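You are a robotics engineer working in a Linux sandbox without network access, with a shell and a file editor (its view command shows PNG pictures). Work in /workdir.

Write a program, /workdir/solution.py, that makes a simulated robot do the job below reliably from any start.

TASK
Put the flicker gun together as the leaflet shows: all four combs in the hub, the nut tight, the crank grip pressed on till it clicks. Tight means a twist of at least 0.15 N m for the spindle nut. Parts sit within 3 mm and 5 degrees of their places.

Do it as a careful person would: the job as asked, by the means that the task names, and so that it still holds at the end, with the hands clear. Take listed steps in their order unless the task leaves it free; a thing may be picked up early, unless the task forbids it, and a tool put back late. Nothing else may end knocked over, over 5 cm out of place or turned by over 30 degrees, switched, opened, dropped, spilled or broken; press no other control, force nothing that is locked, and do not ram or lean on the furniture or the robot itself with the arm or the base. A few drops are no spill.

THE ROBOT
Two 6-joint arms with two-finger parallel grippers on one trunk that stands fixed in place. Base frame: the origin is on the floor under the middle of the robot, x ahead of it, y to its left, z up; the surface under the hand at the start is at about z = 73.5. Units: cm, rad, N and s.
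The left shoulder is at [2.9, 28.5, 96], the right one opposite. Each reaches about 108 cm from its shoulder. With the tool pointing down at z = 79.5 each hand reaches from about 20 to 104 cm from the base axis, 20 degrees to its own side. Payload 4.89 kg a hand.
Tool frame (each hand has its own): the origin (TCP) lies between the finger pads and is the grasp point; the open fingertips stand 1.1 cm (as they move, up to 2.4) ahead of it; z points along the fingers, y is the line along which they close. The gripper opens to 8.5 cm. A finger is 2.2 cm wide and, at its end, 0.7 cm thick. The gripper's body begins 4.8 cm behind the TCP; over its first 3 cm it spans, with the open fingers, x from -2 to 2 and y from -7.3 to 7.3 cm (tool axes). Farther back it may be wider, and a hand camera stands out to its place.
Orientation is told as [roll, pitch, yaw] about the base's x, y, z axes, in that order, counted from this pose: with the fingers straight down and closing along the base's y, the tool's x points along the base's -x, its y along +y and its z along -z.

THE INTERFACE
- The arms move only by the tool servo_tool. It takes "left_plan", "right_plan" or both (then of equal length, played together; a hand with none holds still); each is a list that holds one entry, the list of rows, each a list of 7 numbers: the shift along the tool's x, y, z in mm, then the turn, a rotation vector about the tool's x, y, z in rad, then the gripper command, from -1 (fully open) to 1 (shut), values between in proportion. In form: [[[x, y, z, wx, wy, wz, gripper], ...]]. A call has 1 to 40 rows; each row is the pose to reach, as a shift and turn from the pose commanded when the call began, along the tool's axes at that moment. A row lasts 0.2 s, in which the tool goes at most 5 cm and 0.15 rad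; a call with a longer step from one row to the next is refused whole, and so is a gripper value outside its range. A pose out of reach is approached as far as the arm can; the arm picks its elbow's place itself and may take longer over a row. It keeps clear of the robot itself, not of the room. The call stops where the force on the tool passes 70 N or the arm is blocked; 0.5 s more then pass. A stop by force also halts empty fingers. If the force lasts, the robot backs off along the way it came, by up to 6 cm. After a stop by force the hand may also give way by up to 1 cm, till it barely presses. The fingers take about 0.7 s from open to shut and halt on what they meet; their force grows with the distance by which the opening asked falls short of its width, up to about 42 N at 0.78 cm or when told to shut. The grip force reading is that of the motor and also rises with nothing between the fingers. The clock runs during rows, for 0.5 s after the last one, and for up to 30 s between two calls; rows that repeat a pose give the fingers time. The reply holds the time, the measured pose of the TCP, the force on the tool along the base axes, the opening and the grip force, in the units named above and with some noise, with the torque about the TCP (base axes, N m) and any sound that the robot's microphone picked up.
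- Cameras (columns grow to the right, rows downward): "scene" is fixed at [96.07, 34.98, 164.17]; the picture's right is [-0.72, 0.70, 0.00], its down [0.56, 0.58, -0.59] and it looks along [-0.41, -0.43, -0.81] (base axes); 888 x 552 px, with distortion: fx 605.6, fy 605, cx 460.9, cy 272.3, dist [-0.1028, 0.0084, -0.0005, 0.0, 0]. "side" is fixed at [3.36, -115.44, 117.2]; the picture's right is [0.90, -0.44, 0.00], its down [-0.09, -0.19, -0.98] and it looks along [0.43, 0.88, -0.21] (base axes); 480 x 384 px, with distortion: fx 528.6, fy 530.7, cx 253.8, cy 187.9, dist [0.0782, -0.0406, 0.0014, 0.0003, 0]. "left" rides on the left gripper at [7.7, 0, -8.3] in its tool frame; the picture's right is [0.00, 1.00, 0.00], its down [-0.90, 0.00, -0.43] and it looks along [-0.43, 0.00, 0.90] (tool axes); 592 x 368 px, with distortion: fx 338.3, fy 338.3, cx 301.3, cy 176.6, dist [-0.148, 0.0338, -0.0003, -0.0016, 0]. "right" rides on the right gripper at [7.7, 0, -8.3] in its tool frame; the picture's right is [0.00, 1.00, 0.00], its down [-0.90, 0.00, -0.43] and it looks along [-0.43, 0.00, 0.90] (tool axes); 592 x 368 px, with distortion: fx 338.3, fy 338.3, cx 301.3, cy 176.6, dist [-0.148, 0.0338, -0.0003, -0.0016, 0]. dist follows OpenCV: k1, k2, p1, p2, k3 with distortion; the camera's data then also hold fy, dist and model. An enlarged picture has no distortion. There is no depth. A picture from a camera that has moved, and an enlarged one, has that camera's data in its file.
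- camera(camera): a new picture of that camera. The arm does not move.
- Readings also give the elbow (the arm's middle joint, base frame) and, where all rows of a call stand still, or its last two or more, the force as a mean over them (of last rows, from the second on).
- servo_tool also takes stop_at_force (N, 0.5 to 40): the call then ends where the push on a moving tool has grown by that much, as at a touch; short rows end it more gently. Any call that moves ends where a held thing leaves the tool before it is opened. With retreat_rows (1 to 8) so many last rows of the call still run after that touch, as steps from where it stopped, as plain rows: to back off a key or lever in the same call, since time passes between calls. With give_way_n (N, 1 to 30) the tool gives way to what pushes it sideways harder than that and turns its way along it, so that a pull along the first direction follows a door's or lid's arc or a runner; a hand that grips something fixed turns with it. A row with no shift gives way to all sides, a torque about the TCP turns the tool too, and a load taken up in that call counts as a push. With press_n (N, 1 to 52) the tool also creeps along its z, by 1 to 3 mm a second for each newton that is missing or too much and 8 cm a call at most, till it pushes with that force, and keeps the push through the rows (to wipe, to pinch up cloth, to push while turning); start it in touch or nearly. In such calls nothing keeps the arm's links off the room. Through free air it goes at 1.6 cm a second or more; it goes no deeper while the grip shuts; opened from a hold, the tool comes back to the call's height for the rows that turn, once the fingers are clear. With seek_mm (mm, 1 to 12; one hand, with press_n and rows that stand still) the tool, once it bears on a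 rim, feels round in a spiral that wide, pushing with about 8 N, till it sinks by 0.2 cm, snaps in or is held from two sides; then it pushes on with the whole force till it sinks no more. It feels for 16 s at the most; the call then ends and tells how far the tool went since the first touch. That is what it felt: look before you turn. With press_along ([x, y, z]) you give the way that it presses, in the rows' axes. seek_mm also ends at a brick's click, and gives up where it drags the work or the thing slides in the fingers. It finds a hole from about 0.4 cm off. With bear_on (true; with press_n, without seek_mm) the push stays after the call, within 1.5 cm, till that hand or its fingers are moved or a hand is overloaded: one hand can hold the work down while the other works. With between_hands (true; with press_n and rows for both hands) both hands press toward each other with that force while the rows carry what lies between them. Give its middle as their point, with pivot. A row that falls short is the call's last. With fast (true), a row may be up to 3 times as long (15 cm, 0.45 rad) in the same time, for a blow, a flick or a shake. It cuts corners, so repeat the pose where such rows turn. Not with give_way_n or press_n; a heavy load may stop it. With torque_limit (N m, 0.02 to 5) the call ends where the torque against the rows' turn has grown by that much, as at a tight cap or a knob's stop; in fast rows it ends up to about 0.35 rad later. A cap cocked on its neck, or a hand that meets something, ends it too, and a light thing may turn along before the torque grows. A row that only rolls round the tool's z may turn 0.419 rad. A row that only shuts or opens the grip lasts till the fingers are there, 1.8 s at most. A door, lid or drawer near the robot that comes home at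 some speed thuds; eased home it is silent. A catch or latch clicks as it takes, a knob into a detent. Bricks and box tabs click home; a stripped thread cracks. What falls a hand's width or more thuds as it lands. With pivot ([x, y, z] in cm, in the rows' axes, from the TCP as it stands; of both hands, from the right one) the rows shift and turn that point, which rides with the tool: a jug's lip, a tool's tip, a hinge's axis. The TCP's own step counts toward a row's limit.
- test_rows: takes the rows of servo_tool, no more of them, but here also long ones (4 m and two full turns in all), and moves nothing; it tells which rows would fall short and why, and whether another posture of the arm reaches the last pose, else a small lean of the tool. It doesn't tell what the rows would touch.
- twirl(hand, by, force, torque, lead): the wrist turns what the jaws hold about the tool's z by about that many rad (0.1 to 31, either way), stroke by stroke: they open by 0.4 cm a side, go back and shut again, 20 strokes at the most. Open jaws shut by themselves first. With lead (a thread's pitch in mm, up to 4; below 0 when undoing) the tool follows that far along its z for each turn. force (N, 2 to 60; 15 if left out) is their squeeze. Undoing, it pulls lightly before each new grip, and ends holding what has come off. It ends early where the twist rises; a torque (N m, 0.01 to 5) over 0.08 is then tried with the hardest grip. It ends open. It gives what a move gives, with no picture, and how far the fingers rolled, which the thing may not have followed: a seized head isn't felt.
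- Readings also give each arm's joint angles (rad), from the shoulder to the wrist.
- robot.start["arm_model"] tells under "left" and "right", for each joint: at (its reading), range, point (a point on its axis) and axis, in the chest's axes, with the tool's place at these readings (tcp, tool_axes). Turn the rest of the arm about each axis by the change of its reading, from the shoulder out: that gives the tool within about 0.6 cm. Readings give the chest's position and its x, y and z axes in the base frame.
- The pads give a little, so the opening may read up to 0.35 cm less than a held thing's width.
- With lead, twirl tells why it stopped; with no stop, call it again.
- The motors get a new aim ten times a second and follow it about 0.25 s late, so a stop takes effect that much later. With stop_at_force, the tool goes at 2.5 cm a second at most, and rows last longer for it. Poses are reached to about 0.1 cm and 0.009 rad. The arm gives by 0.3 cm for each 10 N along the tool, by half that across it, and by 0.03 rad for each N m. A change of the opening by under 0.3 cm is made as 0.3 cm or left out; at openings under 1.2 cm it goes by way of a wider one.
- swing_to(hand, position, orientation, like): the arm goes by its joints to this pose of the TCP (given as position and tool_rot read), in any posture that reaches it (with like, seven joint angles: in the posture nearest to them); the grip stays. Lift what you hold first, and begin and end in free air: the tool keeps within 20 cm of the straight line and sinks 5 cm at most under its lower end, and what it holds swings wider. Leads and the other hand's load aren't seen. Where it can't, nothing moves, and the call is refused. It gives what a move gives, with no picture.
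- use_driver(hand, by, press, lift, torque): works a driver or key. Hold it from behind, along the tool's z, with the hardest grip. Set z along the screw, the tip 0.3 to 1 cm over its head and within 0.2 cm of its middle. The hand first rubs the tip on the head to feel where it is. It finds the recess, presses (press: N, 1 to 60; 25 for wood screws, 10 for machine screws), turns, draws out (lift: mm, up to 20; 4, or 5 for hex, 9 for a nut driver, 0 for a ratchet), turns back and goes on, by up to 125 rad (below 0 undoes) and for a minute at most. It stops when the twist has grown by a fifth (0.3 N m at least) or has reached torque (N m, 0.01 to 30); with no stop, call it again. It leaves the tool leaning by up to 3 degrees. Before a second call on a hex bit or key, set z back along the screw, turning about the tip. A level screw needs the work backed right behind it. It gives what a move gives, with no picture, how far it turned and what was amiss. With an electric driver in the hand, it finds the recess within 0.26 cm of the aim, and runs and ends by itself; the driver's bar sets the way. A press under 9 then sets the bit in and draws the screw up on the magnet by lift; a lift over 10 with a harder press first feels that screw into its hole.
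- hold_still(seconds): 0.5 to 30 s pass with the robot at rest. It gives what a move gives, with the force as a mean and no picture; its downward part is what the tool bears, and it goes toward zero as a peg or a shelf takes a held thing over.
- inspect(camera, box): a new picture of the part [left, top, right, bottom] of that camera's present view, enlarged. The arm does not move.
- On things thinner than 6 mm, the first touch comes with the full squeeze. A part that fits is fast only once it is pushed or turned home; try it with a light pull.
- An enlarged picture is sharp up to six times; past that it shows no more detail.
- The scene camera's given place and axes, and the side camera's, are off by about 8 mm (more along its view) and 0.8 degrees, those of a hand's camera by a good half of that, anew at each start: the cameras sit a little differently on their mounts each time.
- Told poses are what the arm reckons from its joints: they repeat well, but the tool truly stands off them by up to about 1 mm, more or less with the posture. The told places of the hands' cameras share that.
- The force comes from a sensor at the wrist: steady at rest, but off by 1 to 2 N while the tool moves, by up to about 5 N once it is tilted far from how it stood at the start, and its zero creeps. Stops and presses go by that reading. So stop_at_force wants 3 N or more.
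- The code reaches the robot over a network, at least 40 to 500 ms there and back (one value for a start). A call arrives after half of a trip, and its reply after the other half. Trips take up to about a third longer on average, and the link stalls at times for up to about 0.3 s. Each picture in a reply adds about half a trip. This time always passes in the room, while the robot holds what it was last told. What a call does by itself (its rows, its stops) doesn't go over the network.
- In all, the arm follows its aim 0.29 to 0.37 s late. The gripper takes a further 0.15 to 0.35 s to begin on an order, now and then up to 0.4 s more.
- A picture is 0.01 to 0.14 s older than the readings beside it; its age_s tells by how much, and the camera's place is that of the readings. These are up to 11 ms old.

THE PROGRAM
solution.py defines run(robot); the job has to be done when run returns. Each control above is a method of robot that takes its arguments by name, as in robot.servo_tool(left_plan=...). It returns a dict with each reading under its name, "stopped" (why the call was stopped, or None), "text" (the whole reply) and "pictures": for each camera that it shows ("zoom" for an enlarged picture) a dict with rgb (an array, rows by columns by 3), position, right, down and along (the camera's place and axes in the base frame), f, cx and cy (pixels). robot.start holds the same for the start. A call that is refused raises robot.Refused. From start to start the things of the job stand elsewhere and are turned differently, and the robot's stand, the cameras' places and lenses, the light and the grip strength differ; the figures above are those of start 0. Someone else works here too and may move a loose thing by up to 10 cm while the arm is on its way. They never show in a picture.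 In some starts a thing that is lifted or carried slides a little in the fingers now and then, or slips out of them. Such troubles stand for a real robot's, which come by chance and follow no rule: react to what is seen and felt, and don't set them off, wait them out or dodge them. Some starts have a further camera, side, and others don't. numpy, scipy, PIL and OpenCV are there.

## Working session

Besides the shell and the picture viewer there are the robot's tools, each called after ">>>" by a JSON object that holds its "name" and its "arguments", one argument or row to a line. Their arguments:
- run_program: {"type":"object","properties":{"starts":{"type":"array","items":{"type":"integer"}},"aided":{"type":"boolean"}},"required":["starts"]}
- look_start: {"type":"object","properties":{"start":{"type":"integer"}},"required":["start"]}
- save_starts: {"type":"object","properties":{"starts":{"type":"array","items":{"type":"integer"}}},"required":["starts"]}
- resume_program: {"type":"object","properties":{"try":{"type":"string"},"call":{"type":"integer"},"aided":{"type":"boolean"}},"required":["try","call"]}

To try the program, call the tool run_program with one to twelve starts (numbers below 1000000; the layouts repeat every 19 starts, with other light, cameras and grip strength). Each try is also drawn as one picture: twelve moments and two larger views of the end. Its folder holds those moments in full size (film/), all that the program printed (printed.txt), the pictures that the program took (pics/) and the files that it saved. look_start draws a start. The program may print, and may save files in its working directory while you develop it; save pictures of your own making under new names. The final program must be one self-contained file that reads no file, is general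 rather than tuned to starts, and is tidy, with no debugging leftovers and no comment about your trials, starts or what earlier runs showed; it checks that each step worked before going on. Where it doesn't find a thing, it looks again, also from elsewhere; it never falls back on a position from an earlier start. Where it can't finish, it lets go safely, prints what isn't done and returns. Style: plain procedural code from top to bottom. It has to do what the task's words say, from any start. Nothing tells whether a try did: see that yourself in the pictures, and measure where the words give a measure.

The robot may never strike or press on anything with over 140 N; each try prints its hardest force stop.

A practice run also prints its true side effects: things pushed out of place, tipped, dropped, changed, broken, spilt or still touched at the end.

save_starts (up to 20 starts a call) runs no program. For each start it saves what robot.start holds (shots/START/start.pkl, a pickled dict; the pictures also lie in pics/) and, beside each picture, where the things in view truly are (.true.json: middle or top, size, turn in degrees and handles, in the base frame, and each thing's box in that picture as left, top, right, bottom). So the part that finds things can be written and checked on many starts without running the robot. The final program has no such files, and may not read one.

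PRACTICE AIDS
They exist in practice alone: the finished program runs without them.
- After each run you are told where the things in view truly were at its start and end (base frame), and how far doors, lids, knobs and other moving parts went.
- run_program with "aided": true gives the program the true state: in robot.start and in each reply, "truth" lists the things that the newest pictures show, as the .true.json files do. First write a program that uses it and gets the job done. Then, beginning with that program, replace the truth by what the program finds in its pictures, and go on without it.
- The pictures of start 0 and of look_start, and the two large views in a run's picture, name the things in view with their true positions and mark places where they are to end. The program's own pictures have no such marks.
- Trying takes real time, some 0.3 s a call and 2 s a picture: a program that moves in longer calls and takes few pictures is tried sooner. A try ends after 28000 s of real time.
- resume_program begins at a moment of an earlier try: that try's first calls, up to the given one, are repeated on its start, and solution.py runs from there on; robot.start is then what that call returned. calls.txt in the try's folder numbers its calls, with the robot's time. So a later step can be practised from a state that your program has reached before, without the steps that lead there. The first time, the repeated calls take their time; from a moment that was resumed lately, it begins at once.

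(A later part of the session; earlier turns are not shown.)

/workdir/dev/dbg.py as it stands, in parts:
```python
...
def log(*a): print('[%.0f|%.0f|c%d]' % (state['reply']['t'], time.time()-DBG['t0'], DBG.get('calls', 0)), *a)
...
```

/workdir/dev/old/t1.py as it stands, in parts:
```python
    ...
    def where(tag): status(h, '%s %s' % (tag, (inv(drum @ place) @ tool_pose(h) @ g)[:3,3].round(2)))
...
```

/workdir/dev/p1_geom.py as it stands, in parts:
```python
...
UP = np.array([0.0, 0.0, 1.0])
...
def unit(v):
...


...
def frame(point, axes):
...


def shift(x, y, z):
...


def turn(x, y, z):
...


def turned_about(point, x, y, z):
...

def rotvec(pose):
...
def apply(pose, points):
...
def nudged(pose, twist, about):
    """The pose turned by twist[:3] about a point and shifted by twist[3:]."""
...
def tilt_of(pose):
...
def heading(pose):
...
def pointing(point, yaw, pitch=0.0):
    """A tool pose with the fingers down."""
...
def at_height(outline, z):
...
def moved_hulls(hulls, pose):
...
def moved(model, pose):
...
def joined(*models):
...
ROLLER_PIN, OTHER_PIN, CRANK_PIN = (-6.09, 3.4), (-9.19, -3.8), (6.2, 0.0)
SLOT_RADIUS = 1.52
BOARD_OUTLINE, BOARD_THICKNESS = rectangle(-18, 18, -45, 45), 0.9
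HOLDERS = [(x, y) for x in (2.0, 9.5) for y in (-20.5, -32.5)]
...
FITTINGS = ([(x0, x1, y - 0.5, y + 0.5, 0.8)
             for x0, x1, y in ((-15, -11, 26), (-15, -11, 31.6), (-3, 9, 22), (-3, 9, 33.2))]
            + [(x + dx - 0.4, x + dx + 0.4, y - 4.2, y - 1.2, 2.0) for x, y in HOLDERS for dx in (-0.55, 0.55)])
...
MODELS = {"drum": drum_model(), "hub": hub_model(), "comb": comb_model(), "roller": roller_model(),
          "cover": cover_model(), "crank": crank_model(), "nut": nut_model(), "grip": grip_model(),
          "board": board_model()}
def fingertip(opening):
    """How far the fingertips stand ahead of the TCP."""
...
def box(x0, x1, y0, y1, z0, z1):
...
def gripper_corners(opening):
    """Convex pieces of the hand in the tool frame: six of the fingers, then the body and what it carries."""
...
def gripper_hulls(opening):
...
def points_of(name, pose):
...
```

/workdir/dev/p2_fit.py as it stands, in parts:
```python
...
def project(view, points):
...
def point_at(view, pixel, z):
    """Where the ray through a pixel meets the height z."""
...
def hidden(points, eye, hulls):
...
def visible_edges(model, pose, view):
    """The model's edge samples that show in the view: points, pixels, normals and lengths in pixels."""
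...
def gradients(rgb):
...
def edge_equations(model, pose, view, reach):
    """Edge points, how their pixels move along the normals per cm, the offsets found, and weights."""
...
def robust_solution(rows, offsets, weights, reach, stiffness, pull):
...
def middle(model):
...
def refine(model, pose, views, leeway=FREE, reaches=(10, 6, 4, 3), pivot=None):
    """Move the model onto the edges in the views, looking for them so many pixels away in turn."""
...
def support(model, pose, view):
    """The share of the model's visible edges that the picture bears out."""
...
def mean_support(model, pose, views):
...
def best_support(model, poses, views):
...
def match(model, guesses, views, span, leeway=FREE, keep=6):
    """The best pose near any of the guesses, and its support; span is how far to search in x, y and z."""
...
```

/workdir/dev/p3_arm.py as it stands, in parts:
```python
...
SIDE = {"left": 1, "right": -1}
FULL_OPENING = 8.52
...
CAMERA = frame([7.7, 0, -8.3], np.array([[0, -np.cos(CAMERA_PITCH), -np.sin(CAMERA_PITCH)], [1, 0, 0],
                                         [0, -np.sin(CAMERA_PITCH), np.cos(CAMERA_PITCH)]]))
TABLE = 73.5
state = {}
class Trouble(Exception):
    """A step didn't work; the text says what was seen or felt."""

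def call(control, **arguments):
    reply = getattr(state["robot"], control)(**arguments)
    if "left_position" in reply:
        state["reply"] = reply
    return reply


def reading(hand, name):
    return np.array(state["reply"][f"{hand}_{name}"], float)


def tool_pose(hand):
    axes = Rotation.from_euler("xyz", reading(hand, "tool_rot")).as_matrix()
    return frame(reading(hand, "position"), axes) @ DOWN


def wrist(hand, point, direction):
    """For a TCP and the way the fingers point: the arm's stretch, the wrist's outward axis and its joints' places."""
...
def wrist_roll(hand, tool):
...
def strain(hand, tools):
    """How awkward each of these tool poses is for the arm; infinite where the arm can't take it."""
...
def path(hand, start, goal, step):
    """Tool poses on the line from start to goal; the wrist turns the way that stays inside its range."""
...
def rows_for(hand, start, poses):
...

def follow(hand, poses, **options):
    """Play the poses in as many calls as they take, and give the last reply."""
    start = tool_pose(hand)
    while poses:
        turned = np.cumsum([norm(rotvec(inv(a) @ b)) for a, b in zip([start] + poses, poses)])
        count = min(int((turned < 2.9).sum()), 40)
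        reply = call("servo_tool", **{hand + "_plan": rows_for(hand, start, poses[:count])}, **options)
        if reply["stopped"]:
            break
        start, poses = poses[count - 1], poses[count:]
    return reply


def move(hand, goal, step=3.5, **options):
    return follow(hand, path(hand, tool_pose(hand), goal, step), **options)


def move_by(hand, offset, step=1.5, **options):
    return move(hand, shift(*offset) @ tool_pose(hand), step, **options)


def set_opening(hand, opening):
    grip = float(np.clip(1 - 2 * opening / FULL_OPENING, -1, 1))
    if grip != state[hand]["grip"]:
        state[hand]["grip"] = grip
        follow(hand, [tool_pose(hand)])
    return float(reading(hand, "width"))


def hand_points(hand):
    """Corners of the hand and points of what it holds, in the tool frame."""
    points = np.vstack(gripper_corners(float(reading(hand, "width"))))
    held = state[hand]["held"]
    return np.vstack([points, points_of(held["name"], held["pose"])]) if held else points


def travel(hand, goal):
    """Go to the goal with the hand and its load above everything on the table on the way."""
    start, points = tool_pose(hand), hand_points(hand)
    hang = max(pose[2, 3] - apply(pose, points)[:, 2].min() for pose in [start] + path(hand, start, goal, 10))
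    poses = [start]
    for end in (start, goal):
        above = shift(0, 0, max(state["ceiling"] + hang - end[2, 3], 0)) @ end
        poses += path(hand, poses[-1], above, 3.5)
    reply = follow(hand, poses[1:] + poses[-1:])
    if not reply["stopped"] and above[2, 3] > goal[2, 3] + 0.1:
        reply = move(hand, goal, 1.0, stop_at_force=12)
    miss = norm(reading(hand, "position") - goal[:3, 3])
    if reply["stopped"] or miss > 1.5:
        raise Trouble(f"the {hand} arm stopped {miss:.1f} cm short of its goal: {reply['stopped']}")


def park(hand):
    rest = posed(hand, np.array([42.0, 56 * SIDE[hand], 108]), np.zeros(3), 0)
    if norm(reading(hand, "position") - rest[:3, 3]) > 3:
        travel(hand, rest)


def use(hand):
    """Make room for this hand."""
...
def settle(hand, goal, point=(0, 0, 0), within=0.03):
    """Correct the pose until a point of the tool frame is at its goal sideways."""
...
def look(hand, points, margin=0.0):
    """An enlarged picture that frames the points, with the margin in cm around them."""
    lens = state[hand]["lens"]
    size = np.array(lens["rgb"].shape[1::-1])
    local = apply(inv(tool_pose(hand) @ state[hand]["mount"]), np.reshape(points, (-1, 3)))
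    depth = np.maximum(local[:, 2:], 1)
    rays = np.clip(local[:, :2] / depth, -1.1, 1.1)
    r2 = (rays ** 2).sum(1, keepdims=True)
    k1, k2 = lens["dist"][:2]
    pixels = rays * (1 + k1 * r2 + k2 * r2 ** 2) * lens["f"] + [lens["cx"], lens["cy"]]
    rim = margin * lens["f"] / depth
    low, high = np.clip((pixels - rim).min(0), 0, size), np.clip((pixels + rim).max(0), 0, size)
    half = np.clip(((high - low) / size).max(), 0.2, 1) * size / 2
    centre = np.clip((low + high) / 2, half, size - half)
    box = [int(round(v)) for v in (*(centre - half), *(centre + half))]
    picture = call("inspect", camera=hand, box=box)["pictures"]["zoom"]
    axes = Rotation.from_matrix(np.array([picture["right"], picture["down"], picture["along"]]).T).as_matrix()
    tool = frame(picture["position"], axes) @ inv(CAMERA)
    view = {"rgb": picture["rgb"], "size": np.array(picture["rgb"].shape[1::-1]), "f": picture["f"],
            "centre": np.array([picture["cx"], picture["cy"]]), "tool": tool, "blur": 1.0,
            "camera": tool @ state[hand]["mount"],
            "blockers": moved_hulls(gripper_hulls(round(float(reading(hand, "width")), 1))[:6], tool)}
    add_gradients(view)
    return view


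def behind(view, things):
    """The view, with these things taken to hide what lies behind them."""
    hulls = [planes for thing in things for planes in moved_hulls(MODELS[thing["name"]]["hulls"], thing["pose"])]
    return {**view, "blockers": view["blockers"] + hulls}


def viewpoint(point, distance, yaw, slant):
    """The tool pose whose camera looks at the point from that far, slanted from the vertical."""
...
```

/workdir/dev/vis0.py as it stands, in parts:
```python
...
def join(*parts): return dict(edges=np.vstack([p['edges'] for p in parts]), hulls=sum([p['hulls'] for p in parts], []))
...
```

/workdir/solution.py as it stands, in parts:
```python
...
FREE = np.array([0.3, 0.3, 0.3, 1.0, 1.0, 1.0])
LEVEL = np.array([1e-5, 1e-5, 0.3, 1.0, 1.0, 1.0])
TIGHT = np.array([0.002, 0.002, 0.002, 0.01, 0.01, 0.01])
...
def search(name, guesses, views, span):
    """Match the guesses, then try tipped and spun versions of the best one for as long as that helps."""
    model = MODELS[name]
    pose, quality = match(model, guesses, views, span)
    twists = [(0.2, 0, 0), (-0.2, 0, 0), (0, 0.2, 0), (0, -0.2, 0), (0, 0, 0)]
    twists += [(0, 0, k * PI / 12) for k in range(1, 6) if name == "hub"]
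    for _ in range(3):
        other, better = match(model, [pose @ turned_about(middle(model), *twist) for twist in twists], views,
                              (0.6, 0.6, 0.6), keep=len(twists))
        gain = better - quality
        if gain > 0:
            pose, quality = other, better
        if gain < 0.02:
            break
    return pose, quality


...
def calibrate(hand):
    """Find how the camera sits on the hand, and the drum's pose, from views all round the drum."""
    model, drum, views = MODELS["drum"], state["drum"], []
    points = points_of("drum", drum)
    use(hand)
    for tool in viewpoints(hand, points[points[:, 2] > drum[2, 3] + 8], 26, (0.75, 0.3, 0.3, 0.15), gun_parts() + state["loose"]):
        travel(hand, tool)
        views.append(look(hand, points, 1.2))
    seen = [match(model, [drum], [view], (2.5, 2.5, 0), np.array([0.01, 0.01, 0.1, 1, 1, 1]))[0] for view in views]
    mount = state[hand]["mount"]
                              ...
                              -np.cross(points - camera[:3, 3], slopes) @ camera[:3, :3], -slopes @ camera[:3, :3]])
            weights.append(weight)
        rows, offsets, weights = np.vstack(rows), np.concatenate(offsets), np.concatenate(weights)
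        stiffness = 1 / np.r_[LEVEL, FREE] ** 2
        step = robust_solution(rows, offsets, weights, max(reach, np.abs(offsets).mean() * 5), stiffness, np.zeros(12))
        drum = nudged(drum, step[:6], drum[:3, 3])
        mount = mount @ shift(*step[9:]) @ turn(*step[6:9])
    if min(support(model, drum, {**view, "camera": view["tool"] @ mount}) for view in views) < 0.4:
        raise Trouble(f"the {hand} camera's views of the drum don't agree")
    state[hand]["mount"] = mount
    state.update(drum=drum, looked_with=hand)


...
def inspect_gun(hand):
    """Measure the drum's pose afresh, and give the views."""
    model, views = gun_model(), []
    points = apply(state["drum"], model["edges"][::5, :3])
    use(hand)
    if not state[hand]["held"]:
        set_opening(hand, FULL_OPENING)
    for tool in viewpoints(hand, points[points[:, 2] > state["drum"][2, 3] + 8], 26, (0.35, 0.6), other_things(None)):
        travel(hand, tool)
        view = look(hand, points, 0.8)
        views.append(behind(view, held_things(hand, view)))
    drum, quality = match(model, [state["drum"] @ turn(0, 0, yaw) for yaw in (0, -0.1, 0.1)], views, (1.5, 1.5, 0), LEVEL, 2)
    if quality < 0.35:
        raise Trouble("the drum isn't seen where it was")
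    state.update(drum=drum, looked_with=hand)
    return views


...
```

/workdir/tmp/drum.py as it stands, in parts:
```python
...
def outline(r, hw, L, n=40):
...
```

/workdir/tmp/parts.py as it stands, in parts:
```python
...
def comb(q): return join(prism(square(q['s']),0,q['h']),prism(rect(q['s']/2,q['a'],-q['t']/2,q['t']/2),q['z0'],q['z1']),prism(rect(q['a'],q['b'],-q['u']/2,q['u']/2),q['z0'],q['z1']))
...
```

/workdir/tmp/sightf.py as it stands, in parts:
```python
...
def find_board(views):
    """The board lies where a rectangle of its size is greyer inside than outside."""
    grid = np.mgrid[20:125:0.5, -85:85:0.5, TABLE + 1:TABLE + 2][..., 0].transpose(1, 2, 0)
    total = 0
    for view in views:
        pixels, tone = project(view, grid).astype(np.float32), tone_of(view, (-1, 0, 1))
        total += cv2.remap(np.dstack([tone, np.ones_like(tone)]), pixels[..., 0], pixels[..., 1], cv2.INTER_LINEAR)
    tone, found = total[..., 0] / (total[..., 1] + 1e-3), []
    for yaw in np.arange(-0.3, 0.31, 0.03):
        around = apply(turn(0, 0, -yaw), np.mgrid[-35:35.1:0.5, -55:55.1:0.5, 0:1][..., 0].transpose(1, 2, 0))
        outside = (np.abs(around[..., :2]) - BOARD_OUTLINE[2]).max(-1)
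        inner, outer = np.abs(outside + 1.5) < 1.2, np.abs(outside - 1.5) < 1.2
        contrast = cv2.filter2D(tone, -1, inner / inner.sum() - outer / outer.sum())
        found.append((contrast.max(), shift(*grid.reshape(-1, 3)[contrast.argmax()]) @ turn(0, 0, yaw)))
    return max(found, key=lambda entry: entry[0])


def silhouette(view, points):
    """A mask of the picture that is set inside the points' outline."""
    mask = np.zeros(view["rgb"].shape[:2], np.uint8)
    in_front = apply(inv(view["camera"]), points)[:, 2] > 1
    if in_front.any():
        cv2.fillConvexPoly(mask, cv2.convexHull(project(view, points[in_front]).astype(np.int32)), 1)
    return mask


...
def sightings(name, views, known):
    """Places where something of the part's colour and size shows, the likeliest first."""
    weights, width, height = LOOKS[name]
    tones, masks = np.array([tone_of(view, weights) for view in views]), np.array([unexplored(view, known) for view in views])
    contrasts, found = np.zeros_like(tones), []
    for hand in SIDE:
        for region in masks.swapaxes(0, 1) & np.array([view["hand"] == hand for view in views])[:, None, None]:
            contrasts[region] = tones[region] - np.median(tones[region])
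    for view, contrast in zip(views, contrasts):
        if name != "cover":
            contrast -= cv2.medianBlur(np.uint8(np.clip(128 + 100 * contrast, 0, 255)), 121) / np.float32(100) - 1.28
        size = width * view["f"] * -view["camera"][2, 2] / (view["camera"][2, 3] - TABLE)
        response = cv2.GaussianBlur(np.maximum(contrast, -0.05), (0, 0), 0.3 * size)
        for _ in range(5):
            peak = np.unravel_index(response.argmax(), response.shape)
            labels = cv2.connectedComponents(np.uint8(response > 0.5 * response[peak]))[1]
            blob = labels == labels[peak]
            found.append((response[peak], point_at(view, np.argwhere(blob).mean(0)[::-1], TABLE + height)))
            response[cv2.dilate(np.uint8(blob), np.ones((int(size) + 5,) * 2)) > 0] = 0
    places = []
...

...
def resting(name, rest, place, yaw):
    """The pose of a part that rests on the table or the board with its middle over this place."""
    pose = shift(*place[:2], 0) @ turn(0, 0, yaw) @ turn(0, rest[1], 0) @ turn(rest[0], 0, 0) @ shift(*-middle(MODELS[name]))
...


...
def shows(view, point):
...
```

```bash
cd /workdir/dev
python3 - <<'E'
s=open('p3_arm.py').read()
a=s.index('def call('); b=s.index('def reading')
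s=s[:a]+'''def call(control, **arguments):
    robot = state["robot"]
    try:
        reply = getattr(robot, control)(**arguments)
    except robot.Refused as refusal:
        raise Trouble(f"{control} was refused: {refusal}") from None
    if "left_position" in reply:
        state["reply"] = reply
    if any(text.startswith("heard") and ("snap" in text or "click" in text) for text in reply["text"].splitlines()):
        state["clicked"] = True
    if "left the tool" in str(reply.get("stopped")):
        raise Trouble("the held part slipped from the fingers")
    return reply


'''+s[b:]
a=s.index('def follow('); b=s.index('def hand_points')
s=s[:a]+'''def follow(hand, poses, **options):
    """Play the poses in as many calls as they take; gives the reason if the arm was stopped."""
    start, stopped = tool_pose(hand), None
    while poses and not stopped:
        turned = np.cumsum([norm(rotvec(inv(a) @ b)) for a, b in zip([start] + poses, poses)])
        count = min(int((turned < 2.9).sum()), 40)
        stopped = call("servo_tool", **{hand + "_plan": rows_for(hand, start, poses[:count])}, **options)["stopped"]
        start, poses = poses[count - 1], poses[count:]
    return stopped


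def move(hand, goal, step=3.5, **options):
    return follow(hand, path(hand, tool_pose(hand), goal, step), **options)


def rise(hand, height, step=1.0, **options):
    return move(hand, shift(0, 0, height) @ tool_pose(hand), step, **options)


def lower(hand, depth, slow_at, force):
    """Go straight down until the force has grown by so much, gently near the depths at which a touch is expected."""
    depths, start = [0.05], tool_pose(hand)
    while depths[-1] < depth:
        gentle = any(-0.8 < depths[-1] - touch < 0.25 for touch in slow_at)
        depths.append(min(depths[-1] + (0.07 if gentle else 0.3), depth))
    return follow(hand, [shift(0, 0, -d) @ start for d in depths], stop_at_force=force)


def set_opening(hand, opening):
    grip = float(np.clip(1 - 2 * opening / FULL_OPENING, -1, 1))
    if grip != state[hand]["grip"]:
        state[hand]["grip"] = grip
        follow(hand, [tool_pose(hand)])


'''+s[b:]
a=s.index('def travel('); b=s.index('def park')
s=s[:a]+'''def travel(hand, goal):
    """Go to the goal with the hand and its load above everything on the table on the way."""
    start, points = tool_pose(hand), hand_points(hand)
    hang = max(pose[2, 3] - apply(pose, points)[:, 2].min() for pose in [start] + path(hand, start, goal, 10))
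    poses, height = [start], ceiling() + hang
    for end in (start, goal):
        above = shift(0, 0, max(height - end[2, 3], 0)) @ end
        poses += path(hand, poses[-1], above, 3.5)
    stopped = follow(hand, poses[1:] + poses[-1:])
    if not stopped and above[2, 3] > goal[2, 3] + 0.1:
        stopped = move(hand, goal, 1.0, stop_at_force=12)
    miss = norm(reading(hand, "position") - goal[:3, 3])
    if stopped or miss > 1.5:
        raise Trouble(f"the {hand} arm stopped {miss:.1f} cm short of its goal: {stopped}")


'''+s[b:]
a=s.index('    view = {"rgb": picture'); b=s.index('def behind')
s=s[:a]+'''    fingers = gripper_hulls(round(float(reading(hand, "width")), 1))[:6]
    return {"rgb": picture["rgb"], "size": np.array(picture["rgb"].shape[1::-1]), "f": picture["f"],
            "centre": np.array([picture["cx"], picture["cy"]]), "hand": hand, "tool": tool,
            "camera": tool @ state[hand]["mount"], "blockers": moved_hulls(fingers, tool), **gradients(picture["rgb"])}


'''+s[b:]
open('p3_arm.py','w').write(s)
E
cat > p4_plan.py <<'E'
# ---------------------------------------------------------------- choosing grasps and viewpoints
# A thing is a dict with its name and pose. The parts fitted so far have their poses in the drum's frame.

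def gun_parts():
    fitted = [{"name": part["name"], "pose": state["drum"] @ part["pose"]} for part in state["fitted"]]
    return [{"name": "drum", "pose": state["drum"]}] + fitted


def other_things(thing=None):
    return gun_parts() + [other for other in state["loose"] if other is not thing]


def centre_of(thing):
    return apply(thing["pose"], middle(MODELS[thing["name"]]))


def ceiling():
    """A height that clears everything on the table."""
    things = other_things() if "drum" in state else []
    return max([TABLE + 16] + [points_of(thing["name"], thing["pose"])[:, 2].max() + 1.5 for thing in things])


def past_edge(points):
    """How far the points lie outside the board; negative on it."""
    return (np.abs(apply(inv(state["board"]), points)[..., :2]) - BOARD_OUTLINE[2]).max(-1)


def floor_under(points):
    return state["board"][2, 3] - BOARD_THICKNESS * (past_edge(points) > 0.15)


def obstacles(things):
    """Points that fill the things, the board's fittings, whatever was bumped into, and the leaflet's place."""
    fittings = MODELS["board"]["edges"][:, :3]
    points = np.vstack([apply(thing["pose"], MODELS[thing["name"]]["edges"][:, :3]) for thing in things]
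                       + [apply(state["board"], fittings[fittings[:, 2] > 0.1])] + state["felt"])
    points = points[np.argsort(-points[:, 2])]
    tops = points[np.unique(np.round(points[:, :2] / 0.3), axis=0, return_index=True)[1]]
    columns = np.vstack([tops - depth * UP for depth in range(18)])
    leaflet = [[20 + x, y, 1.5 * x] for x in np.arange(0, 19, 1.5) for y in range(-45, 46, 3)]
    return np.vstack([columns[columns[:, 2] > state["board"][2, 3] - 0.5], apply(state["board"], leaflet)])


def gap(points, hulls):
    return min((points @ planes[:, :3].T + planes[:, 3]).max(1).min(initial=9) for planes in hulls)


def crowding(hand, tool, openings, cloud, least=0.2):
    """How tight it is for the hand at this pose; infinite where it would touch something."""
    corners = apply(tool, np.vstack([piece for opening in openings for piece in gripper_corners(opening)]))
    if (corners[:, 2] - floor_under(corners)).min() < least - 0.05:
        return np.inf
    local = apply(inv(tool), cloud)
    local = local[(np.abs(local - [2, 0, -8]) < [11, 10, 13]).all(1)]
    joints = wrist(hand, tool[:3, 3], tool[:3, 2])[2]
    room = min(*(gap(local, gripper_hulls(opening)) for opening in openings),
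               norm(cloud[::4, None] - joints, axis=2).min() - 8.5)
    return np.inf if room < least else 0.8 * max(1 + least - room, 0) ** 2


# For each part: its width between the pads and the opening to take it with. A comb that has fallen over is
# taken by its spine.
WIDTHS = {"hub": (5.0, 6.6), "comb": (0.2, 2.0), "spine": (0.8, 2.0), "roller": (1.8, 3.4), "cover": (3.15, 5.2),
          "crank": (2.7, 4.4), "nut": (2.65, 4.2), "grip": (3.1, 4.7)}
# For each part: the lowest place on it for a fingertip, the steepest pitch of the hand on it, and the holds,
# best first. A hold is the point (x, z) that the fingers close on and how far their tips pass it.
HOLDS = {"hub": (0, 1.1, [(0, 7.0, 1.1), (0, 7.3, 0.6)]),
         "comb": (0, 0.55, [(2.4, 6.6, 1.3), (2.4, 7.2, 1.2), (3.1, 7.5, 0.9), (3.7, 7.7, 0.7)]),
         "roller": (0, 1.1, [(0, 7.2, 1.2), (0, 6.5, 0.2)]),
         "cover": (0.45, 0.3, [(0, 1.2, 0.65), (0, 1.2, 0.45)]),
         "crank": (0.1, 0.4, [(0, 0.9, 0.6), (1.8, 0.7, 0.4), (0, 1.2, 0.3)]),
         "nut": (0.1, 1.1, [(0, 1.1, 0.65), (0, 1.1, 0.4), (0, 1.2, 0.25)]),
         "grip": (0, 1.1, [(0, 3.7, 1.1), (0, 3.7, 0.75), (0, 3.8, 0.4)])}


@lru_cache(None)
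def holds_on(name):
    """Tool poses in the part's frame, closing along its y, that leave the part itself clear; and their costs."""
    (width, opening), (lowest, steepest, holds) = WIDTHS[name], HOLDS[name]
    poses, costs = [], []
    for rank, (x, z, depth) in enumerate(holds):
        for pitch in 0.09 * np.arange(-(steepest // 0.09), steepest // 0.09 + 1):
            for yaw in (0, PI) if name in ("comb", "crank") else (0,):
                pose = pointing([x, 0, z], yaw, pitch) @ shift(0, 0, depth - fingertip(width))
                body = apply(inv(pose), MODELS[name]["edges"][:, :3])
                if (apply(pose, gripper_corners(width)[0])[:, 2].min() > lowest
                        and gap(body, gripper_hulls(opening)) > 0.25):
                    poses.append(pose)
                    costs.append(0.5 * rank + (3.0 if name == "comb" and yaw else 0))
    return np.array(poses), np.array(costs)


def spine_holds():
    """Tool poses that pinch a comb's spine from one side, with a corner of a fingertip on the fin; and their costs."""
    choices = [(side, pitch, z, yaw) for side in (1, -1) for pitch in np.arange(0.65, 1.1, 0.07)
               for z in (5.5, 7.0) for yaw in (0, PI)]
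    poses = [shift(0, side * (0.03 + 1.12 * np.cos(pitch)), z) @ turn(-side * pitch, 0, 0)
             @ pointing([0, 0, fingertip(0.8)], yaw + PI / 2) for side, pitch, z, yaw in choices]
    return np.array(poses), np.array([0.3 * z for _, _, z, _ in choices])


def grasps_on(thing):
    """Which of the widths applies, the tool poses in the thing's frame, and their costs."""
    name, upward = thing["name"], thing["pose"][2, :3]
    if name == "comb" and abs(upward[1]) > 0.7:
        return "spine", *spine_holds()
    poses, costs = holds_on(name)
    if name in ("comb", "crank"):
        return name, poses, costs
    angles = np.arctan2(upward[1], upward[0]) + np.arange(24) * PI / 12
    if name == "cover":
        angles = (np.arange(8) + 0.5) * PI / 4
    return name, np.concatenate([turn(0, 0, angle) @ poses for angle in angles]), np.tile(costs, len(angles))


def nearer_hand(point):
    return min(SIDE, key=lambda hand: norm(point - state[hand]["shoulder"]))


def plan(thing, cloud, goals, approach, square_on=False):
    """The easiest way to move the thing to one of the goals, coming down on it from approach above; or None."""
    kind, grasps, costs = grasps_on(thing)
    width, opening = WIDTHS[kind]
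    picks, puts = thing["pose"] @ grasps, np.array(goals)[:, None] @ grasps
    slope = np.abs(picks[:, 2, 1])
    costs = costs + np.where(slope > 0.45, np.inf, 8 * slope ** 2 * (tilt_of(thing["pose"]) > 0.6))
    if square_on:
        costs = np.where(grasps[:, 2, 2] < -0.9999, costs, np.inf)
    favourite, best, least = nearer_hand(centre_of(thing)), None, np.inf
    for hand in sorted(SIDE, key=lambda side: side != favourite):
        totals = (costs + 0.6 * (hand != favourite) + strain(hand, shift(0, 0, 2) @ picks)
                  + strain(hand, shift(0, 0, approach) @ puts))
        at_pick, weighed = {}, 0
        for index in np.argsort(totals, axis=None):
            goal, grasp = np.unravel_index(index, totals.shape)
            if totals[goal, grasp] >= least or weighed > 600:
                break
            if grasp not in at_pick:
                at_pick[grasp] = crowding(hand, picks[grasp], (width, opening), cloud)
            total = totals[goal, grasp] + at_pick[grasp]
            if total < least:
                weighed += 1
                total += 0.5 * crowding(hand, puts[goal, grasp], (width, width + 1.1), cloud)
            if total < least:
                least = total
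                best = {"cost": total, "hand": hand, "kind": kind, "grasp": grasps[grasp], "pose": thing["pose"],
                        "goal": goals[goal]}
    return best


def plan_either_end(thing, goals, approach, square_on=False):
    name, poses, cloud = thing["name"], [thing["pose"]], obstacles(other_things(thing))
    if name in ("hub", "comb", "roller") and "seat" not in thing:
        poses.append(thing["pose"] @ turned_about([0, 0, middle(MODELS[name])[2]], PI, 0, 0))
    plans = [plan({"name": name, "pose": pose}, cloud, goals, approach, square_on) for pose in poses]
    return min(filter(None, plans), key=lambda found: found["cost"], default=None)


def free_place():
    """A clear, level place on the table or the board that both hands reach well."""
    grid = np.mgrid[42:70, -35:36, 0:1].reshape(3, -1).T
    room = cKDTree(obstacles(other_things())[:, :2]).query(grid[:, :2])[0]
    scores = np.minimum(room, 14) + 3 * np.minimum(np.abs(past_edge(grid)), 5) - 0.1 * norm(grid - [54, 0, 0], axis=1)
    return grid[scores.argmax()]


def viewpoints(hand, points, distance, slants, things):
    """Tool poses, well apart, from which the camera has a clear view of the points; others after each survey."""
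    centre, cloud, chosen = points.mean(0), obstacles(things), []
    hulls = behind({"blockers": []}, things)["blockers"]
    choices = [(yaw, slant, far) for yaw in np.arange(16) * PI / 8 for slant in (0.15, 0.3, 0.45, 0.6, 0.75, 0.9)
               for far in (1, 1.25, 1.6)]
    tools = np.array([viewpoint(centre, distance * far, yaw, slant) for yaw, slant, far in choices])
    yaw, slant, far = np.transpose(choices)
    effort = (strain(hand, tools) + 3 * (far - 1) + np.where(tools[:, 2, 3] < TABLE + 12.5, np.inf, 0)
              + 0.1 * np.abs(wrist_roll(hand, tools) - wrist_roll(hand, tool_pose(hand)))
              + 0.4 * (state["surveys"] > 1) * np.cos(yaw + 2.4 * state["surveys"]))
    for wanted in slants:
        costs = effort + 8 * (slant - wanted) ** 2
        for tool in chosen:
            apart = Rotation.from_matrix((inv(tool) @ tools)[:, :3, :3]).magnitude()
            costs = costs + 2 * np.maximum(1.6 - apart, 0) ** 2
        best, least = None, np.inf
        for index in np.argsort(costs):
            if costs[index] >= least:
                break
            cost = costs[index] + crowding(hand, tools[index], (FULL_OPENING,), cloud, 2.0)
            if cost < least:
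                cost += 6 * hidden(points[::len(points) // 30 + 1], (tools[index] @ CAMERA)[:3, 3], hulls).mean()
            if cost < least:
                best, least = tools[index], cost
        if best is not None:
            chosen.append(best)
    return chosen


E
cat > p5_see.py <<'E'
# ---------------------------------------------------------------- finding things

# The order of the leaflet.
STEPS = ["hub", "comb", "comb", "comb", "comb", "roller", "cover", "crank", "nut", "grip"]
# Heights above its seat at which a part first meets something on its way down.
ENTRIES = {"hub": (13.2, 12.0), "comb": (8.4,), "roller": (9.7,), "cover": (4.6, 3.4, 1.1), "crank": (2.9, 1.7),
           "nut": (1.1,), "grip": (1.2,)}
# What sets each part off from the table and the board: weights of log red, green and blue, the least width
# with which it shows, and the height of its middle. The parts are looked for in this order.
LOOKS = {"cover": ((-1, 0.4, 1), 14, 1), "hub": ((-1, 2, -1), 5, 4), "grip": ((1, -2, 1), 3, 2),
         "roller": ((1.5, -0.5, -1), 2, 3), "comb": ((-1, 0, 1), 2.5, 3.5), "crank": ((-1, 0, 1), 2.5, 1.5),
         "nut": ((-0.6, 1.9, -1), 2, 1.5)}
# The support from close by above which a part is taken to be seen.
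SURE = {"cover": 0.72, "hub": 0.55, "grip": 0.55, "roller": 0.62, "comb": 0.5, "crank": 0.5, "nut": 0.55}
# The ways in which each part can rest, upright first, as turns about its x and y.
RESTS = {"hub": [(0, 0), (0, PI / 2)], "comb": [(0, 0.044), (PI / 2, 0.075)], "roller": [(0, 0), (0, PI / 2)],
         "cover": [(0, 0)], "crank": [(0, 0)], "nut": [(0, 0), (0, 0.75), (0, PI / 2), (0, PI)],
         "grip": [(0, 0), (0, 1.5), (0, PI)]}


def fitted(name):
    return [part["pose"] for part in state["fitted"] if part["name"] == name]


def seats_for(name):
    """Every pose in the drum's frame that the next part of this name may take in the gun."""
    quarters = [turn(0, 0, k * PI / 2) for k in range(4)]
    spins = [turn(0, 0, k * PI / 12) for k in range(24)]
    if name == "hub":
        return [shift(0, 0, 0.3) @ quarter for quarter in quarters]
    if name == "comb":
        slots = [fitted("hub")[0] @ quarter @ shift(SLOT_RADIUS, 0, 0) for quarter in quarters]
        return [slot for slot in slots if all(norm(slot[:3, 3] - comb[:3, 3]) > 1 for comb in fitted("comb"))]
    if name == "roller":
        return [shift(*ROLLER_PIN, 0.3) @ spin for spin in spins]
    if name == "cover":
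        return [shift(0, 0, 8.9)]
    if name == "crank":
        return [shift(0, 0, 10.6)]
    if name == "nut":
        return [shift(0, 0, 12.4) @ spin for spin in spins]
    return [fitted("crank")[0] @ shift(*CRANK_PIN, 1.0) @ spin for spin in spins]


def gun_model():
    return joined(MODELS["drum"], *[moved(MODELS[part["name"]], part["pose"]) for part in state["fitted"]])


def resting(name, rest, place, yaw):
    """The pose of a part that rests on the table or the board with its middle over this place."""
    pose = (shift(*place[:2], 0) @ turn(0, 0, yaw) @ turn(0, rest[1], 0) @ turn(rest[0], 0, 0)
            @ shift(*-middle(MODELS[name])))
    points = points_of(name, pose)
    return shift(0, 0, (floor_under(points) - points[:, 2]).max()) @ pose


def resting_guesses(name, place):
    guesses = []
    for rest in RESTS[name]:
        count = {"hub": 6, "roller": 1, "nut": 1, "grip": 1}.get(name, 24) if rest[1] in (0, PI) else 24
        guesses += [resting(name, rest, place, k * PI / 12) for k in range(count)]
    return guesses


def scan():
    """Wide views that cover the table, from other places at each survey."""
    sway, views = (0, 1, -1, 0.5, -0.5)[state["surveys"] % 5], []
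    state["surveys"] += 1
    columns = [(40, 0.2), (63, 0.35), (86, 0.6)]
    for hand, y, stations in (("right", -42, columns), ("right", -2, columns[::-1]), ("left", 40, columns)):
        use(hand)
        set_opening(hand, FULL_OPENING)
        for x, slant in stations:
            point = np.array([x - 3 * abs(sway), y + 7 * sway, TABLE + 2])
            travel(hand, viewpoint(point + [7, 0, 0], 46, 0.25 * sway, slant))
            views.append(look(hand, point + box(-14, 14, -25, 25, 0, 0)))
    return views


def tone_of(view, weights):
    return np.log(cv2.GaussianBlur(view["rgb"].astype(np.float32), (0, 0), 1.2) + 6) @ np.float32(weights)


def find_board(views):
    """The board lies where a rectangle of its size is greyer inside than outside."""
    grid, total = np.mgrid[20:125:0.5, -85:85:0.5, TABLE + 1:TABLE + 2][..., 0].transpose(1, 2, 0), 0
    for view in views:
        pixels, tone = project(view, grid).astype(np.float32), tone_of(view, (-1, 0, 1))
        total += cv2.remap(np.dstack([tone, np.ones_like(tone)]), pixels[..., 0], pixels[..., 1], cv2.INTER_LINEAR)
    tone, found = total[..., 0] / (total[..., 1] + 1e-3), []
    for yaw in np.arange(-0.3, 0.31, 0.03):
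        around = apply(turn(0, 0, -yaw), np.mgrid[-35:35.1:0.5, -55:55.1:0.5, 0:1][..., 0].transpose(1, 2, 0))
        outside = (np.abs(around[..., :2]) - BOARD_OUTLINE[2]).max(-1)
        inner, outer = np.abs(outside + 1.5) < 1.2, np.abs(outside - 1.5) < 1.2
        contrast = cv2.filter2D(tone, -1, inner / inner.sum() - outer / outer.sum())
        found.append((contrast.max(), shift(*grid.reshape(-1, 3)[contrast.argmax()]) @ turn(0, 0, yaw)))
    contrast, board = max(found, key=lambda entry: entry[0])
    if contrast < 0.08:
        raise Trouble("the work board isn't seen")
    return board


def find_gun(views):
    """Look for the gun round the place where it was last seen, at first round the middle of the board."""
    last = state.get("drum", state["board"])
    views = [view for view in views if (np.abs(project(view, last[:3, 3]) / view["size"] - 0.5) < 0.55).all()]
    guesses = [last @ turn(0, 0, yaw) for yaw in np.linspace(-0.6, 0.6, 13)]
    drum, quality = match(gun_model(), guesses, views, (11, 11, 0), LEVEL * [1, 1, 1, 1, 1, 0.1]) if views else (last, 0)
    if quality < 0.25:
        raise Trouble("the drum isn't seen")
    state["drum"] = drum


def views_of(hand, points, margin, slants, things):
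    """Pictures of the points from a viewpoint at each of these slants."""
    use(hand)
    set_opening(hand, FULL_OPENING)
    views = []
    for tool in viewpoints(hand, points, 26, slants, things):
        travel(hand, tool)
        views.append(look(hand, points, margin))
    if not views:
        raise Trouble(f"the {hand} camera can't be brought to look at {points.mean(0).round()}")
    return views


def views_of_gun(hand, slants):
    points = apply(state["drum"], gun_model()["edges"][::5, :3])
    return views_of(hand, points[points[:, 2] > state["drum"][2, 3] + 8], 2.2, slants, other_things())


def calibrate(hand):
    """Find how the camera sits on the hand, and the drum's pose, from views all round the drum."""
    model, drum, mount = MODELS["drum"], state["drum"], CAMERA
    views = views_of_gun(hand, (0.75, 0.3, 0.3, 0.15))
    seen = [match(model, [drum], [view], (2.5, 2.5, 0), np.array([0.01, 0.01, 0.1, 1, 1, 1]))[0] for view in views]
    for reach in (3, 3, 3, 3, 2):
        rows, offsets, weights = [], [], []
        for view, own in zip(views, seen):
            points, slopes, found, weight = edge_equations(model, own, view, reach)
            camera = view["tool"] @ mount
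            change = view["camera"] @ inv(camera) @ drum @ inv(own)
            offsets.append(found - (slopes * (apply(change, points) - points)).sum(1))
            rows.append(np.c_[np.cross(points - drum[:3, 3], slopes), slopes,
                              -np.cross(points - camera[:3, 3], slopes) @ camera[:3, :3], -slopes @ camera[:3, :3]])
            weights.append(weight)
        rows, offsets, weights = np.vstack(rows), np.concatenate(offsets), np.concatenate(weights)
        stiffness = 1 / np.r_[LEVEL, FREE] ** 2
        step = robust_solution(rows, offsets, weights, max(reach, np.abs(offsets).mean() * 5), stiffness, np.zeros(12))
        drum = nudged(drum, step[:6], drum[:3, 3])
        mount = mount @ shift(*step[9:]) @ turn(*step[6:9])
    if min(support(model, drum, {**view, "camera": view["tool"] @ mount}) for view in views) < 0.4:
        raise Trouble(f"the {hand} camera's views of the drum don't agree")
    state[hand]["mount"] = mount
    state.update(drum=drum, looked_with=hand)


def inspect_gun(hand):
    """Measure the drum's pose afresh as this hand sees it, and give the views."""
    views = views_of_gun(hand, (0.35, 0.6))
    guesses = [state["drum"] @ turn(0, 0, yaw) for yaw in (0, -0.1, 0.1)]
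    drum, quality = match(gun_model(), guesses, views, (1.5, 1.5, 0), LEVEL, 2)
    if quality < 0.35:
        raise Trouble("the drum isn't where it was seen")
    state.update(drum=drum, looked_with=hand)
    return views


def measure_part(name, seat, views, others, highest=0.0):
    """The pose in the drum's frame that the views show for a part on its seat or up to highest above; and its support."""
    model, views = MODELS[name], [behind(view, others) for view in views]
    leeway = np.array([0.02, 0.02, 0.05, 0.05, 0.05, 0.05])
    poses = [refine(model, shift(0, 0, z) @ state["drum"] @ seat, views, leeway) for z in np.arange(0, highest + 0.1, 0.3)]
    pose, quality = best_support(model, poses, views)
    return inv(state["drum"]) @ pose, quality


def find_on_gun(name, seats, views):
    """Note the part as a loose thing with its seat, if it shows on or above one of these."""
    found = [(*measure_part(name, seat, views, gun_parts(), ENTRIES[name][0]), seat) for seat in seats]
    pose, quality, seat = max(found, key=lambda entry: entry[1])
    if quality > SURE[name]:
        state["loose"].append({"name": name, "pose": state["drum"] @ pose, "seat": seat})


def silhouette(view, points):
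    """A mask of the picture that is set inside the points' outline."""
    mask = np.zeros(view["rgb"].shape[:2], np.uint8)
    in_front = apply(inv(view["camera"]), points)[:, 2] > 1
    if in_front.any():
        cv2.fillConvexPoly(mask, cv2.convexHull(project(view, points[in_front]).astype(np.int32)), 1)
    return mask


def unexplored(view):
    """Masks of the board's and of the table's top in the picture, less the fingers and the things that are known."""
    covered = [apply(view["tool"], piece * [1.4, 1, 1] + [0, 0, 0.5]) for piece in gripper_corners(FULL_OPENING)[:6]]
    covered += [apply(state["board"], box(*bounds, 0, height)) for *bounds, height in FITTINGS]
    for thing in other_things():
        points = points_of(thing["name"], thing["pose"])
        covered.append(np.vstack([points, at_height(points[:, :2], TABLE + 0.5)]))
    free = cv2.dilate(np.max([silhouette(view, points) for points in covered], 0), np.ones((7, 7))) == 0
    board, table = (silhouette(view, apply(state["board"], top.reshape(3, -1).T)) > 0
                    for top in (np.mgrid[-18:19:3, -45:46:3, 0:1], np.mgrid[-42:22:3, -72:73:3, -0.9:0]))
    return free & board, free & table & ~board


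def blobs(view, contrast, size):
    """The strength and the middle pixel of the five clearest patches of about this size."""
    response, found = cv2.GaussianBlur(np.maximum(contrast, -0.05), (0, 0), 0.3 * size), []
    while len(found) < 5 and response.max() > 0.03:
        labels = cv2.connectedComponents(np.uint8(response > 0.5 * response.max()))[1]
        blob = labels == labels.flat[response.argmax()]
        found.append((response.max(), np.argwhere(blob).mean(0)[::-1]))
        response[cv2.dilate(np.uint8(blob), np.ones((int(size) + 5,) * 2)) > 0] = 0
    return found


def sightings(name, views):
    """Places where something of the part's colour and size shows, the likeliest first."""
    (weights, width, height), found, places = LOOKS[name], [], []
    for hand in SIDE:
        own = [(view, tone_of(view, weights), unexplored(view)) for view in views if view["hand"] == hand]
        grounds = [np.concatenate([tone[masks[k]] for _, tone, masks in own] + [[0]]) for k in (0, 1)]
        for view, tone, masks in own:
            contrast = sum(mask * (tone - np.float32(np.median(ground))) for mask, ground in zip(masks, grounds))
            if name != "cover":
                contrast -= cv2.medianBlur(np.uint8(np.clip(128 + 100 * contrast, 0, 255)), 121) / np.float32(100) - 1.28
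            size = width * view["f"] * -view["camera"][2, 2] / (view["camera"][2, 3] - TABLE)
            found += [(strength, point_at(view, pixel, TABLE + height)) for strength, pixel in blobs(view, contrast, size)]
    for _, place in sorted(found, key=lambda entry: -entry[0]):
        if all(norm(place - other) > 3 for other in places):
            places.append(place)
    return places


def search(name, guesses, views, span):
    """Match the guesses, then try tipped and spun versions of the best one for as long as that helps."""
    model = MODELS[name]
    pose, quality = match(model, guesses, views, (span, span, 1.0))
    twists = [(0.2, 0, 0), (-0.2, 0, 0), (0, 0.2, 0), (0, -0.2, 0), (0, 0, 0)]
    twists += [(0, 0, k * PI / 12) for k in range(1, 6) if name == "hub"]
    for _ in range(3):
        guesses = [pose @ turned_about(middle(model), *twist) for twist in twists]
        other, better = match(model, guesses, views, (0.6, 0.6, 0.6), keep=len(twists))
        gain = better - quality
        if gain > 0:
            pose, quality = other, better
        if gain < 0.02:
            break
    return pose, quality


def close_views(hand, thing, margin):
    others = other_things(thing)
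    views = views_of(hand, points_of(thing["name"], thing["pose"]), margin, (0.6, 0.5), others)
    return [behind(view, others + [{"name": "board", "pose": state["board"]}]) for view in views]


def examine(name, guesses, span):
    """Look from close by, and note the part as a loose thing if it is within span of one of the guesses."""
    thing = {"name": name, "pose": guesses[0]}
    views = close_views(nearer_hand(centre_of(thing)), thing, span + 1)
    thing["pose"], quality = search(name, guesses, views, span)
    points = points_of(name, thing["pose"])
    apart = all(norm(centre_of(thing) - centre_of(other)) > 2.5 for other in other_things())
    if quality > SURE[name] and apart and -0.7 < (points[:, 2] - floor_under(points)).min() < 2.5:
        state["loose"].append(thing)


def missing(name):
    return STEPS.count(name) - sum(thing["name"] == name for thing in other_things())


def find_loose(name, views):
    """Look for the parts of this name that aren't known: combs in their holders first, then wherever the colour shows."""
    for x, y in HOLDERS:
        if name == "comb" and missing(name):
            examine(name, [state["board"] @ shift(x, y, 0) @ turn(0, 0, -PI / 2) @ turn(0, RESTS[name][0][1], 0)], 1.0)
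    if missing(name):
        for place in sightings(name, views)[:4 + missing(name)]:
            if missing(name):
                examine(name, resting_guesses(name, place), 4.0)


def survey(name):
    """Find the gun and all the parts that are still to go on; the next of them, of this name, may be on it already."""
    views = scan()
    state["loose"] = []
    if "drum" not in state:
        state["board"] = find_board(views)
    find_gun(views)
    for hand in SIDE:
        if state[hand]["mount"] is CAMERA:
            calibrate(hand)
    find_on_gun(name, seats_for(name)[:4 if name == "comb" else 1], inspect_gun(state["looked_with"]))
    views = [{**view, "camera": view["tool"] @ state[view["hand"]]["mount"]} for view in views]
    state["board"][2, 3] = state["drum"][2, 3]
    state["board"] = match(MODELS["board"], [state["board"]], views, (0, 0, 0), LEVEL * [1, 1, 0.3, 1, 1, 0.003])[0]
    for part in LOOKS:
        find_loose(part, views)


E
cat > p6_job.py <<'E'
# ---------------------------------------------------------------- taking and fitting parts

# A part that stops within this height of its seat has passed everything that it could catch on.
HOME = {"hub": 3.0, "comb": 3.0, "roller": 3.0, "cover": 0.55, "crank": 1.0, "nut": 0.9, "grip": 0.7}
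ATTEMPTS = 7


def check_width(hand):
    held, width = state[hand]["held"], reading(hand, "width")
    if abs(width - held["width"]) > min(0.4, 0.6 * held["width"]):
        raise Trouble(f"the fingers read {width} cm, so they don't hold the {held['name']} properly")


def take(thing, choice):
    """Look at the thing with the chosen hand and shut the fingers on it."""
    name, hand, grasp, model = thing["name"], choice["hand"], choice["grasp"], MODELS[thing["name"]]
    width, opening = WIDTHS[choice["kind"]]
    views = close_views(hand, thing, 1.5)
    pose, quality = match(model, [choice["pose"]], views, (0.6, 0.6, 0.3), FREE * [0.3, 0.3, 0.3, 1, 1, 1])
    if quality < SURE[name] - 0.1:
        raise Trouble(f"the {name} is no longer where it was seen")
    set_opening(hand, opening)
    travel(hand, shift(0, 0, 5) @ pose @ grasp)
    view = behind(look(hand, points_of(name, pose), 0.8), other_things(thing))
    if match(model, [pose], [view], (0, 0, 0), TIGHT)[1] < 0.35:
        raise Trouble(f"the {name} is no longer where it was seen")
    pose = refine(model, pose, views + [view], FREE, (6, 4, 3))
    goal = pose @ grasp
    if not move(hand, shift(0, 0, 2.4) @ goal, 1.0, stop_at_force=8):
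        settle(hand, shift(0, 0, 2.4) @ goal, within=0.06)
    depth = tool_pose(hand)[2, 3] - goal[2, 3]
    touched = lower(hand, depth + 0.3 * (choice["kind"] == "spine"), (depth,), 5)
    if touched and tool_pose(hand)[2, 3] - goal[2, 3] > 0.35:
        pads = gripper_corners(opening)
        state["felt"].append(apply(tool_pose(hand), np.vstack([pads[0][1::2], pads[3][1::2]])))
        rise(hand, 4)
        raise Trouble(f"a finger met something beside the {name}")
    if touched and choice["kind"] != "spine":
        rise(hand, 0.1)
    set_opening(hand, 0)
    in_hand = inv(tool_pose(hand)) @ pose
    off_middle = apply(in_hand @ grasp, [0, 0, 1.5])[1]
    state[hand]["held"] = {"name": name, "width": width, "pose": shift(0, -off_middle, 0) @ in_hand}
    state["loose"] = [other for other in state["loose"] if other is not thing]
    check_width(hand)


def held_pose(hand):
    return tool_pose(hand) @ state[hand]["held"]["pose"]


def lift(hand):
    state[hand]["held"]["from"] = held_pose(hand)
    if rise(hand, 2.5, 0.4, stop_at_force=15):
        del state[hand]["held"]["from"]
        raise Trouble(f"the {state[hand]['held']['name']} doesn't come free")
    check_width(hand)


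def release(hand):
    set_opening(hand, reading(hand, "width") + 1.2 * (state[hand]["grip"] == 1))
    state[hand]["held"] = None
    rise(hand, 4)


def seen_in_hand(held, views):
    """The held part's pose in the tool frame, allowing that it has slid or turned between the pads; and its support."""
    model, axis = MODELS[held["name"]], held["pose"][:3, 2]
    across = unit(np.cross([0, 1, 0], axis))
    pinch = frame([0, 0, fingertip(held["width"]) - 1], np.c_[across, np.cross(axis, across), axis])
    views = [{**view, "camera": inv(view["tool"] @ pinch) @ view["camera"],
              "blockers": moved_hulls(view["blockers"], inv(view["tool"] @ pinch))} for view in views]
    spin, steps = (0.1, range(-6, 7)) if held["name"] in ("hub", "cover", "crank") else (0.002, [0])
    guesses = [shift(0, y, 0) @ inv(pinch) @ held["pose"] @ turn(0, 0, 0.04 * k) for y in (-0.1, 0, 0.1) for k in steps]
    leeway = np.array([0.002, 0.002, spin, 0.005, 0.03, 0.005])
    pose = best_support(model, [refine(model, guess, views, leeway, (5, 3)) for guess in guesses], views)[0]
    if held["name"] == "comb":
        x, _, z = model["edges"][:, :3].T
        model = {**model, "edges": model["edges"][(x < 0.45) & ((z < 1.5) | (z > 8.2))]}
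    found = []
    for slide in np.arange(-0.2, 2.5, 0.2):
        leeway = np.array([0.005, 0.05, spin, 0.007 + 0.03 * abs(slide), 0.02, 0.2])
        for angle in np.linspace(-0.21, 0.21, 15):
            slid = refine(model, shift(0, 0, -slide) @ turn(0, angle, 0) @ pose, views, leeway, (5, 3), np.zeros(3))
            found.append((mean_support(model, slid, views) - 0.03 * abs(slide) - 4 * angle ** 2, slid, leeway))
    _, pose, leeway = max(found, key=lambda entry: entry[0])
    pose = refine(model, pose, views, leeway, (3, 3), np.zeros(3))
    return pinch @ pose, mean_support(model, pose, views)


def carry(hand, goal):
    """Bring the held part to the goal and see there, against two backgrounds, how it sits in the hand; gives the support."""
    held, views = state[hand]["held"], []
    shown = box(-0.4, 0.4, -0.4, 0.4, -0.8, 8.4) if held["name"] == "comb" else MODELS[held["name"]]["edges"][::5, :3]
    for offset in ((-1.5, 1.5 * SIDE[hand], 0), (0, 0, 0)):
        travel(hand, shift(*offset) @ goal @ inv(held["pose"]))
        check_width(hand)
        views.append(look(hand, apply(held_pose(hand), shown), 0.8))
    pose, quality = seen_in_hand(held, views)
    if quality > 0.25:
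        held["pose"] = pose
    return quality


def check_seat(hand, seat):
    """Look at the seat past the held part, and correct the drum's pose by what shows there."""
    model, name = gun_model(), state[hand]["held"]["name"]
    view = look(hand, apply(state["drum"] @ seat, [0, 0, ENTRIES[name][-1]]), 4.0)
    view = behind(view, [{"name": name, "pose": view["tool"] @ state[hand]["held"]["pose"]}])
    if visible_edges(model, state["drum"], view)[3].sum() > 200:
        leeway = np.array([1e-5, 1e-5, 0.002, 0.1, 0.1, 0.003])
        drum, quality = match(model, [state["drum"]], [view], (0.3, 0.3, 0), leeway)
        if quality < 0.3:
            raise Trouble("the gun is no longer where it was seen")
        state["drum"] = drum


def sink(hand, goal, entries, home):
    """Lower the held part until it is home or sinks no more, and give its height over the goal."""
    while True:
        before = held_pose(hand)[2, 3] - goal[2, 3]
        if not lower(hand, before + 0.8, [before - entry for entry in (*entries, 0)], 6):
            raise Trouble(f"the {state[hand]['held']['name']} meets nothing where it should come to rest")
        height = held_pose(hand)[2, 3] - goal[2, 3]
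        if height < min(home, 1.0) or before - height < 0.12:
            return height


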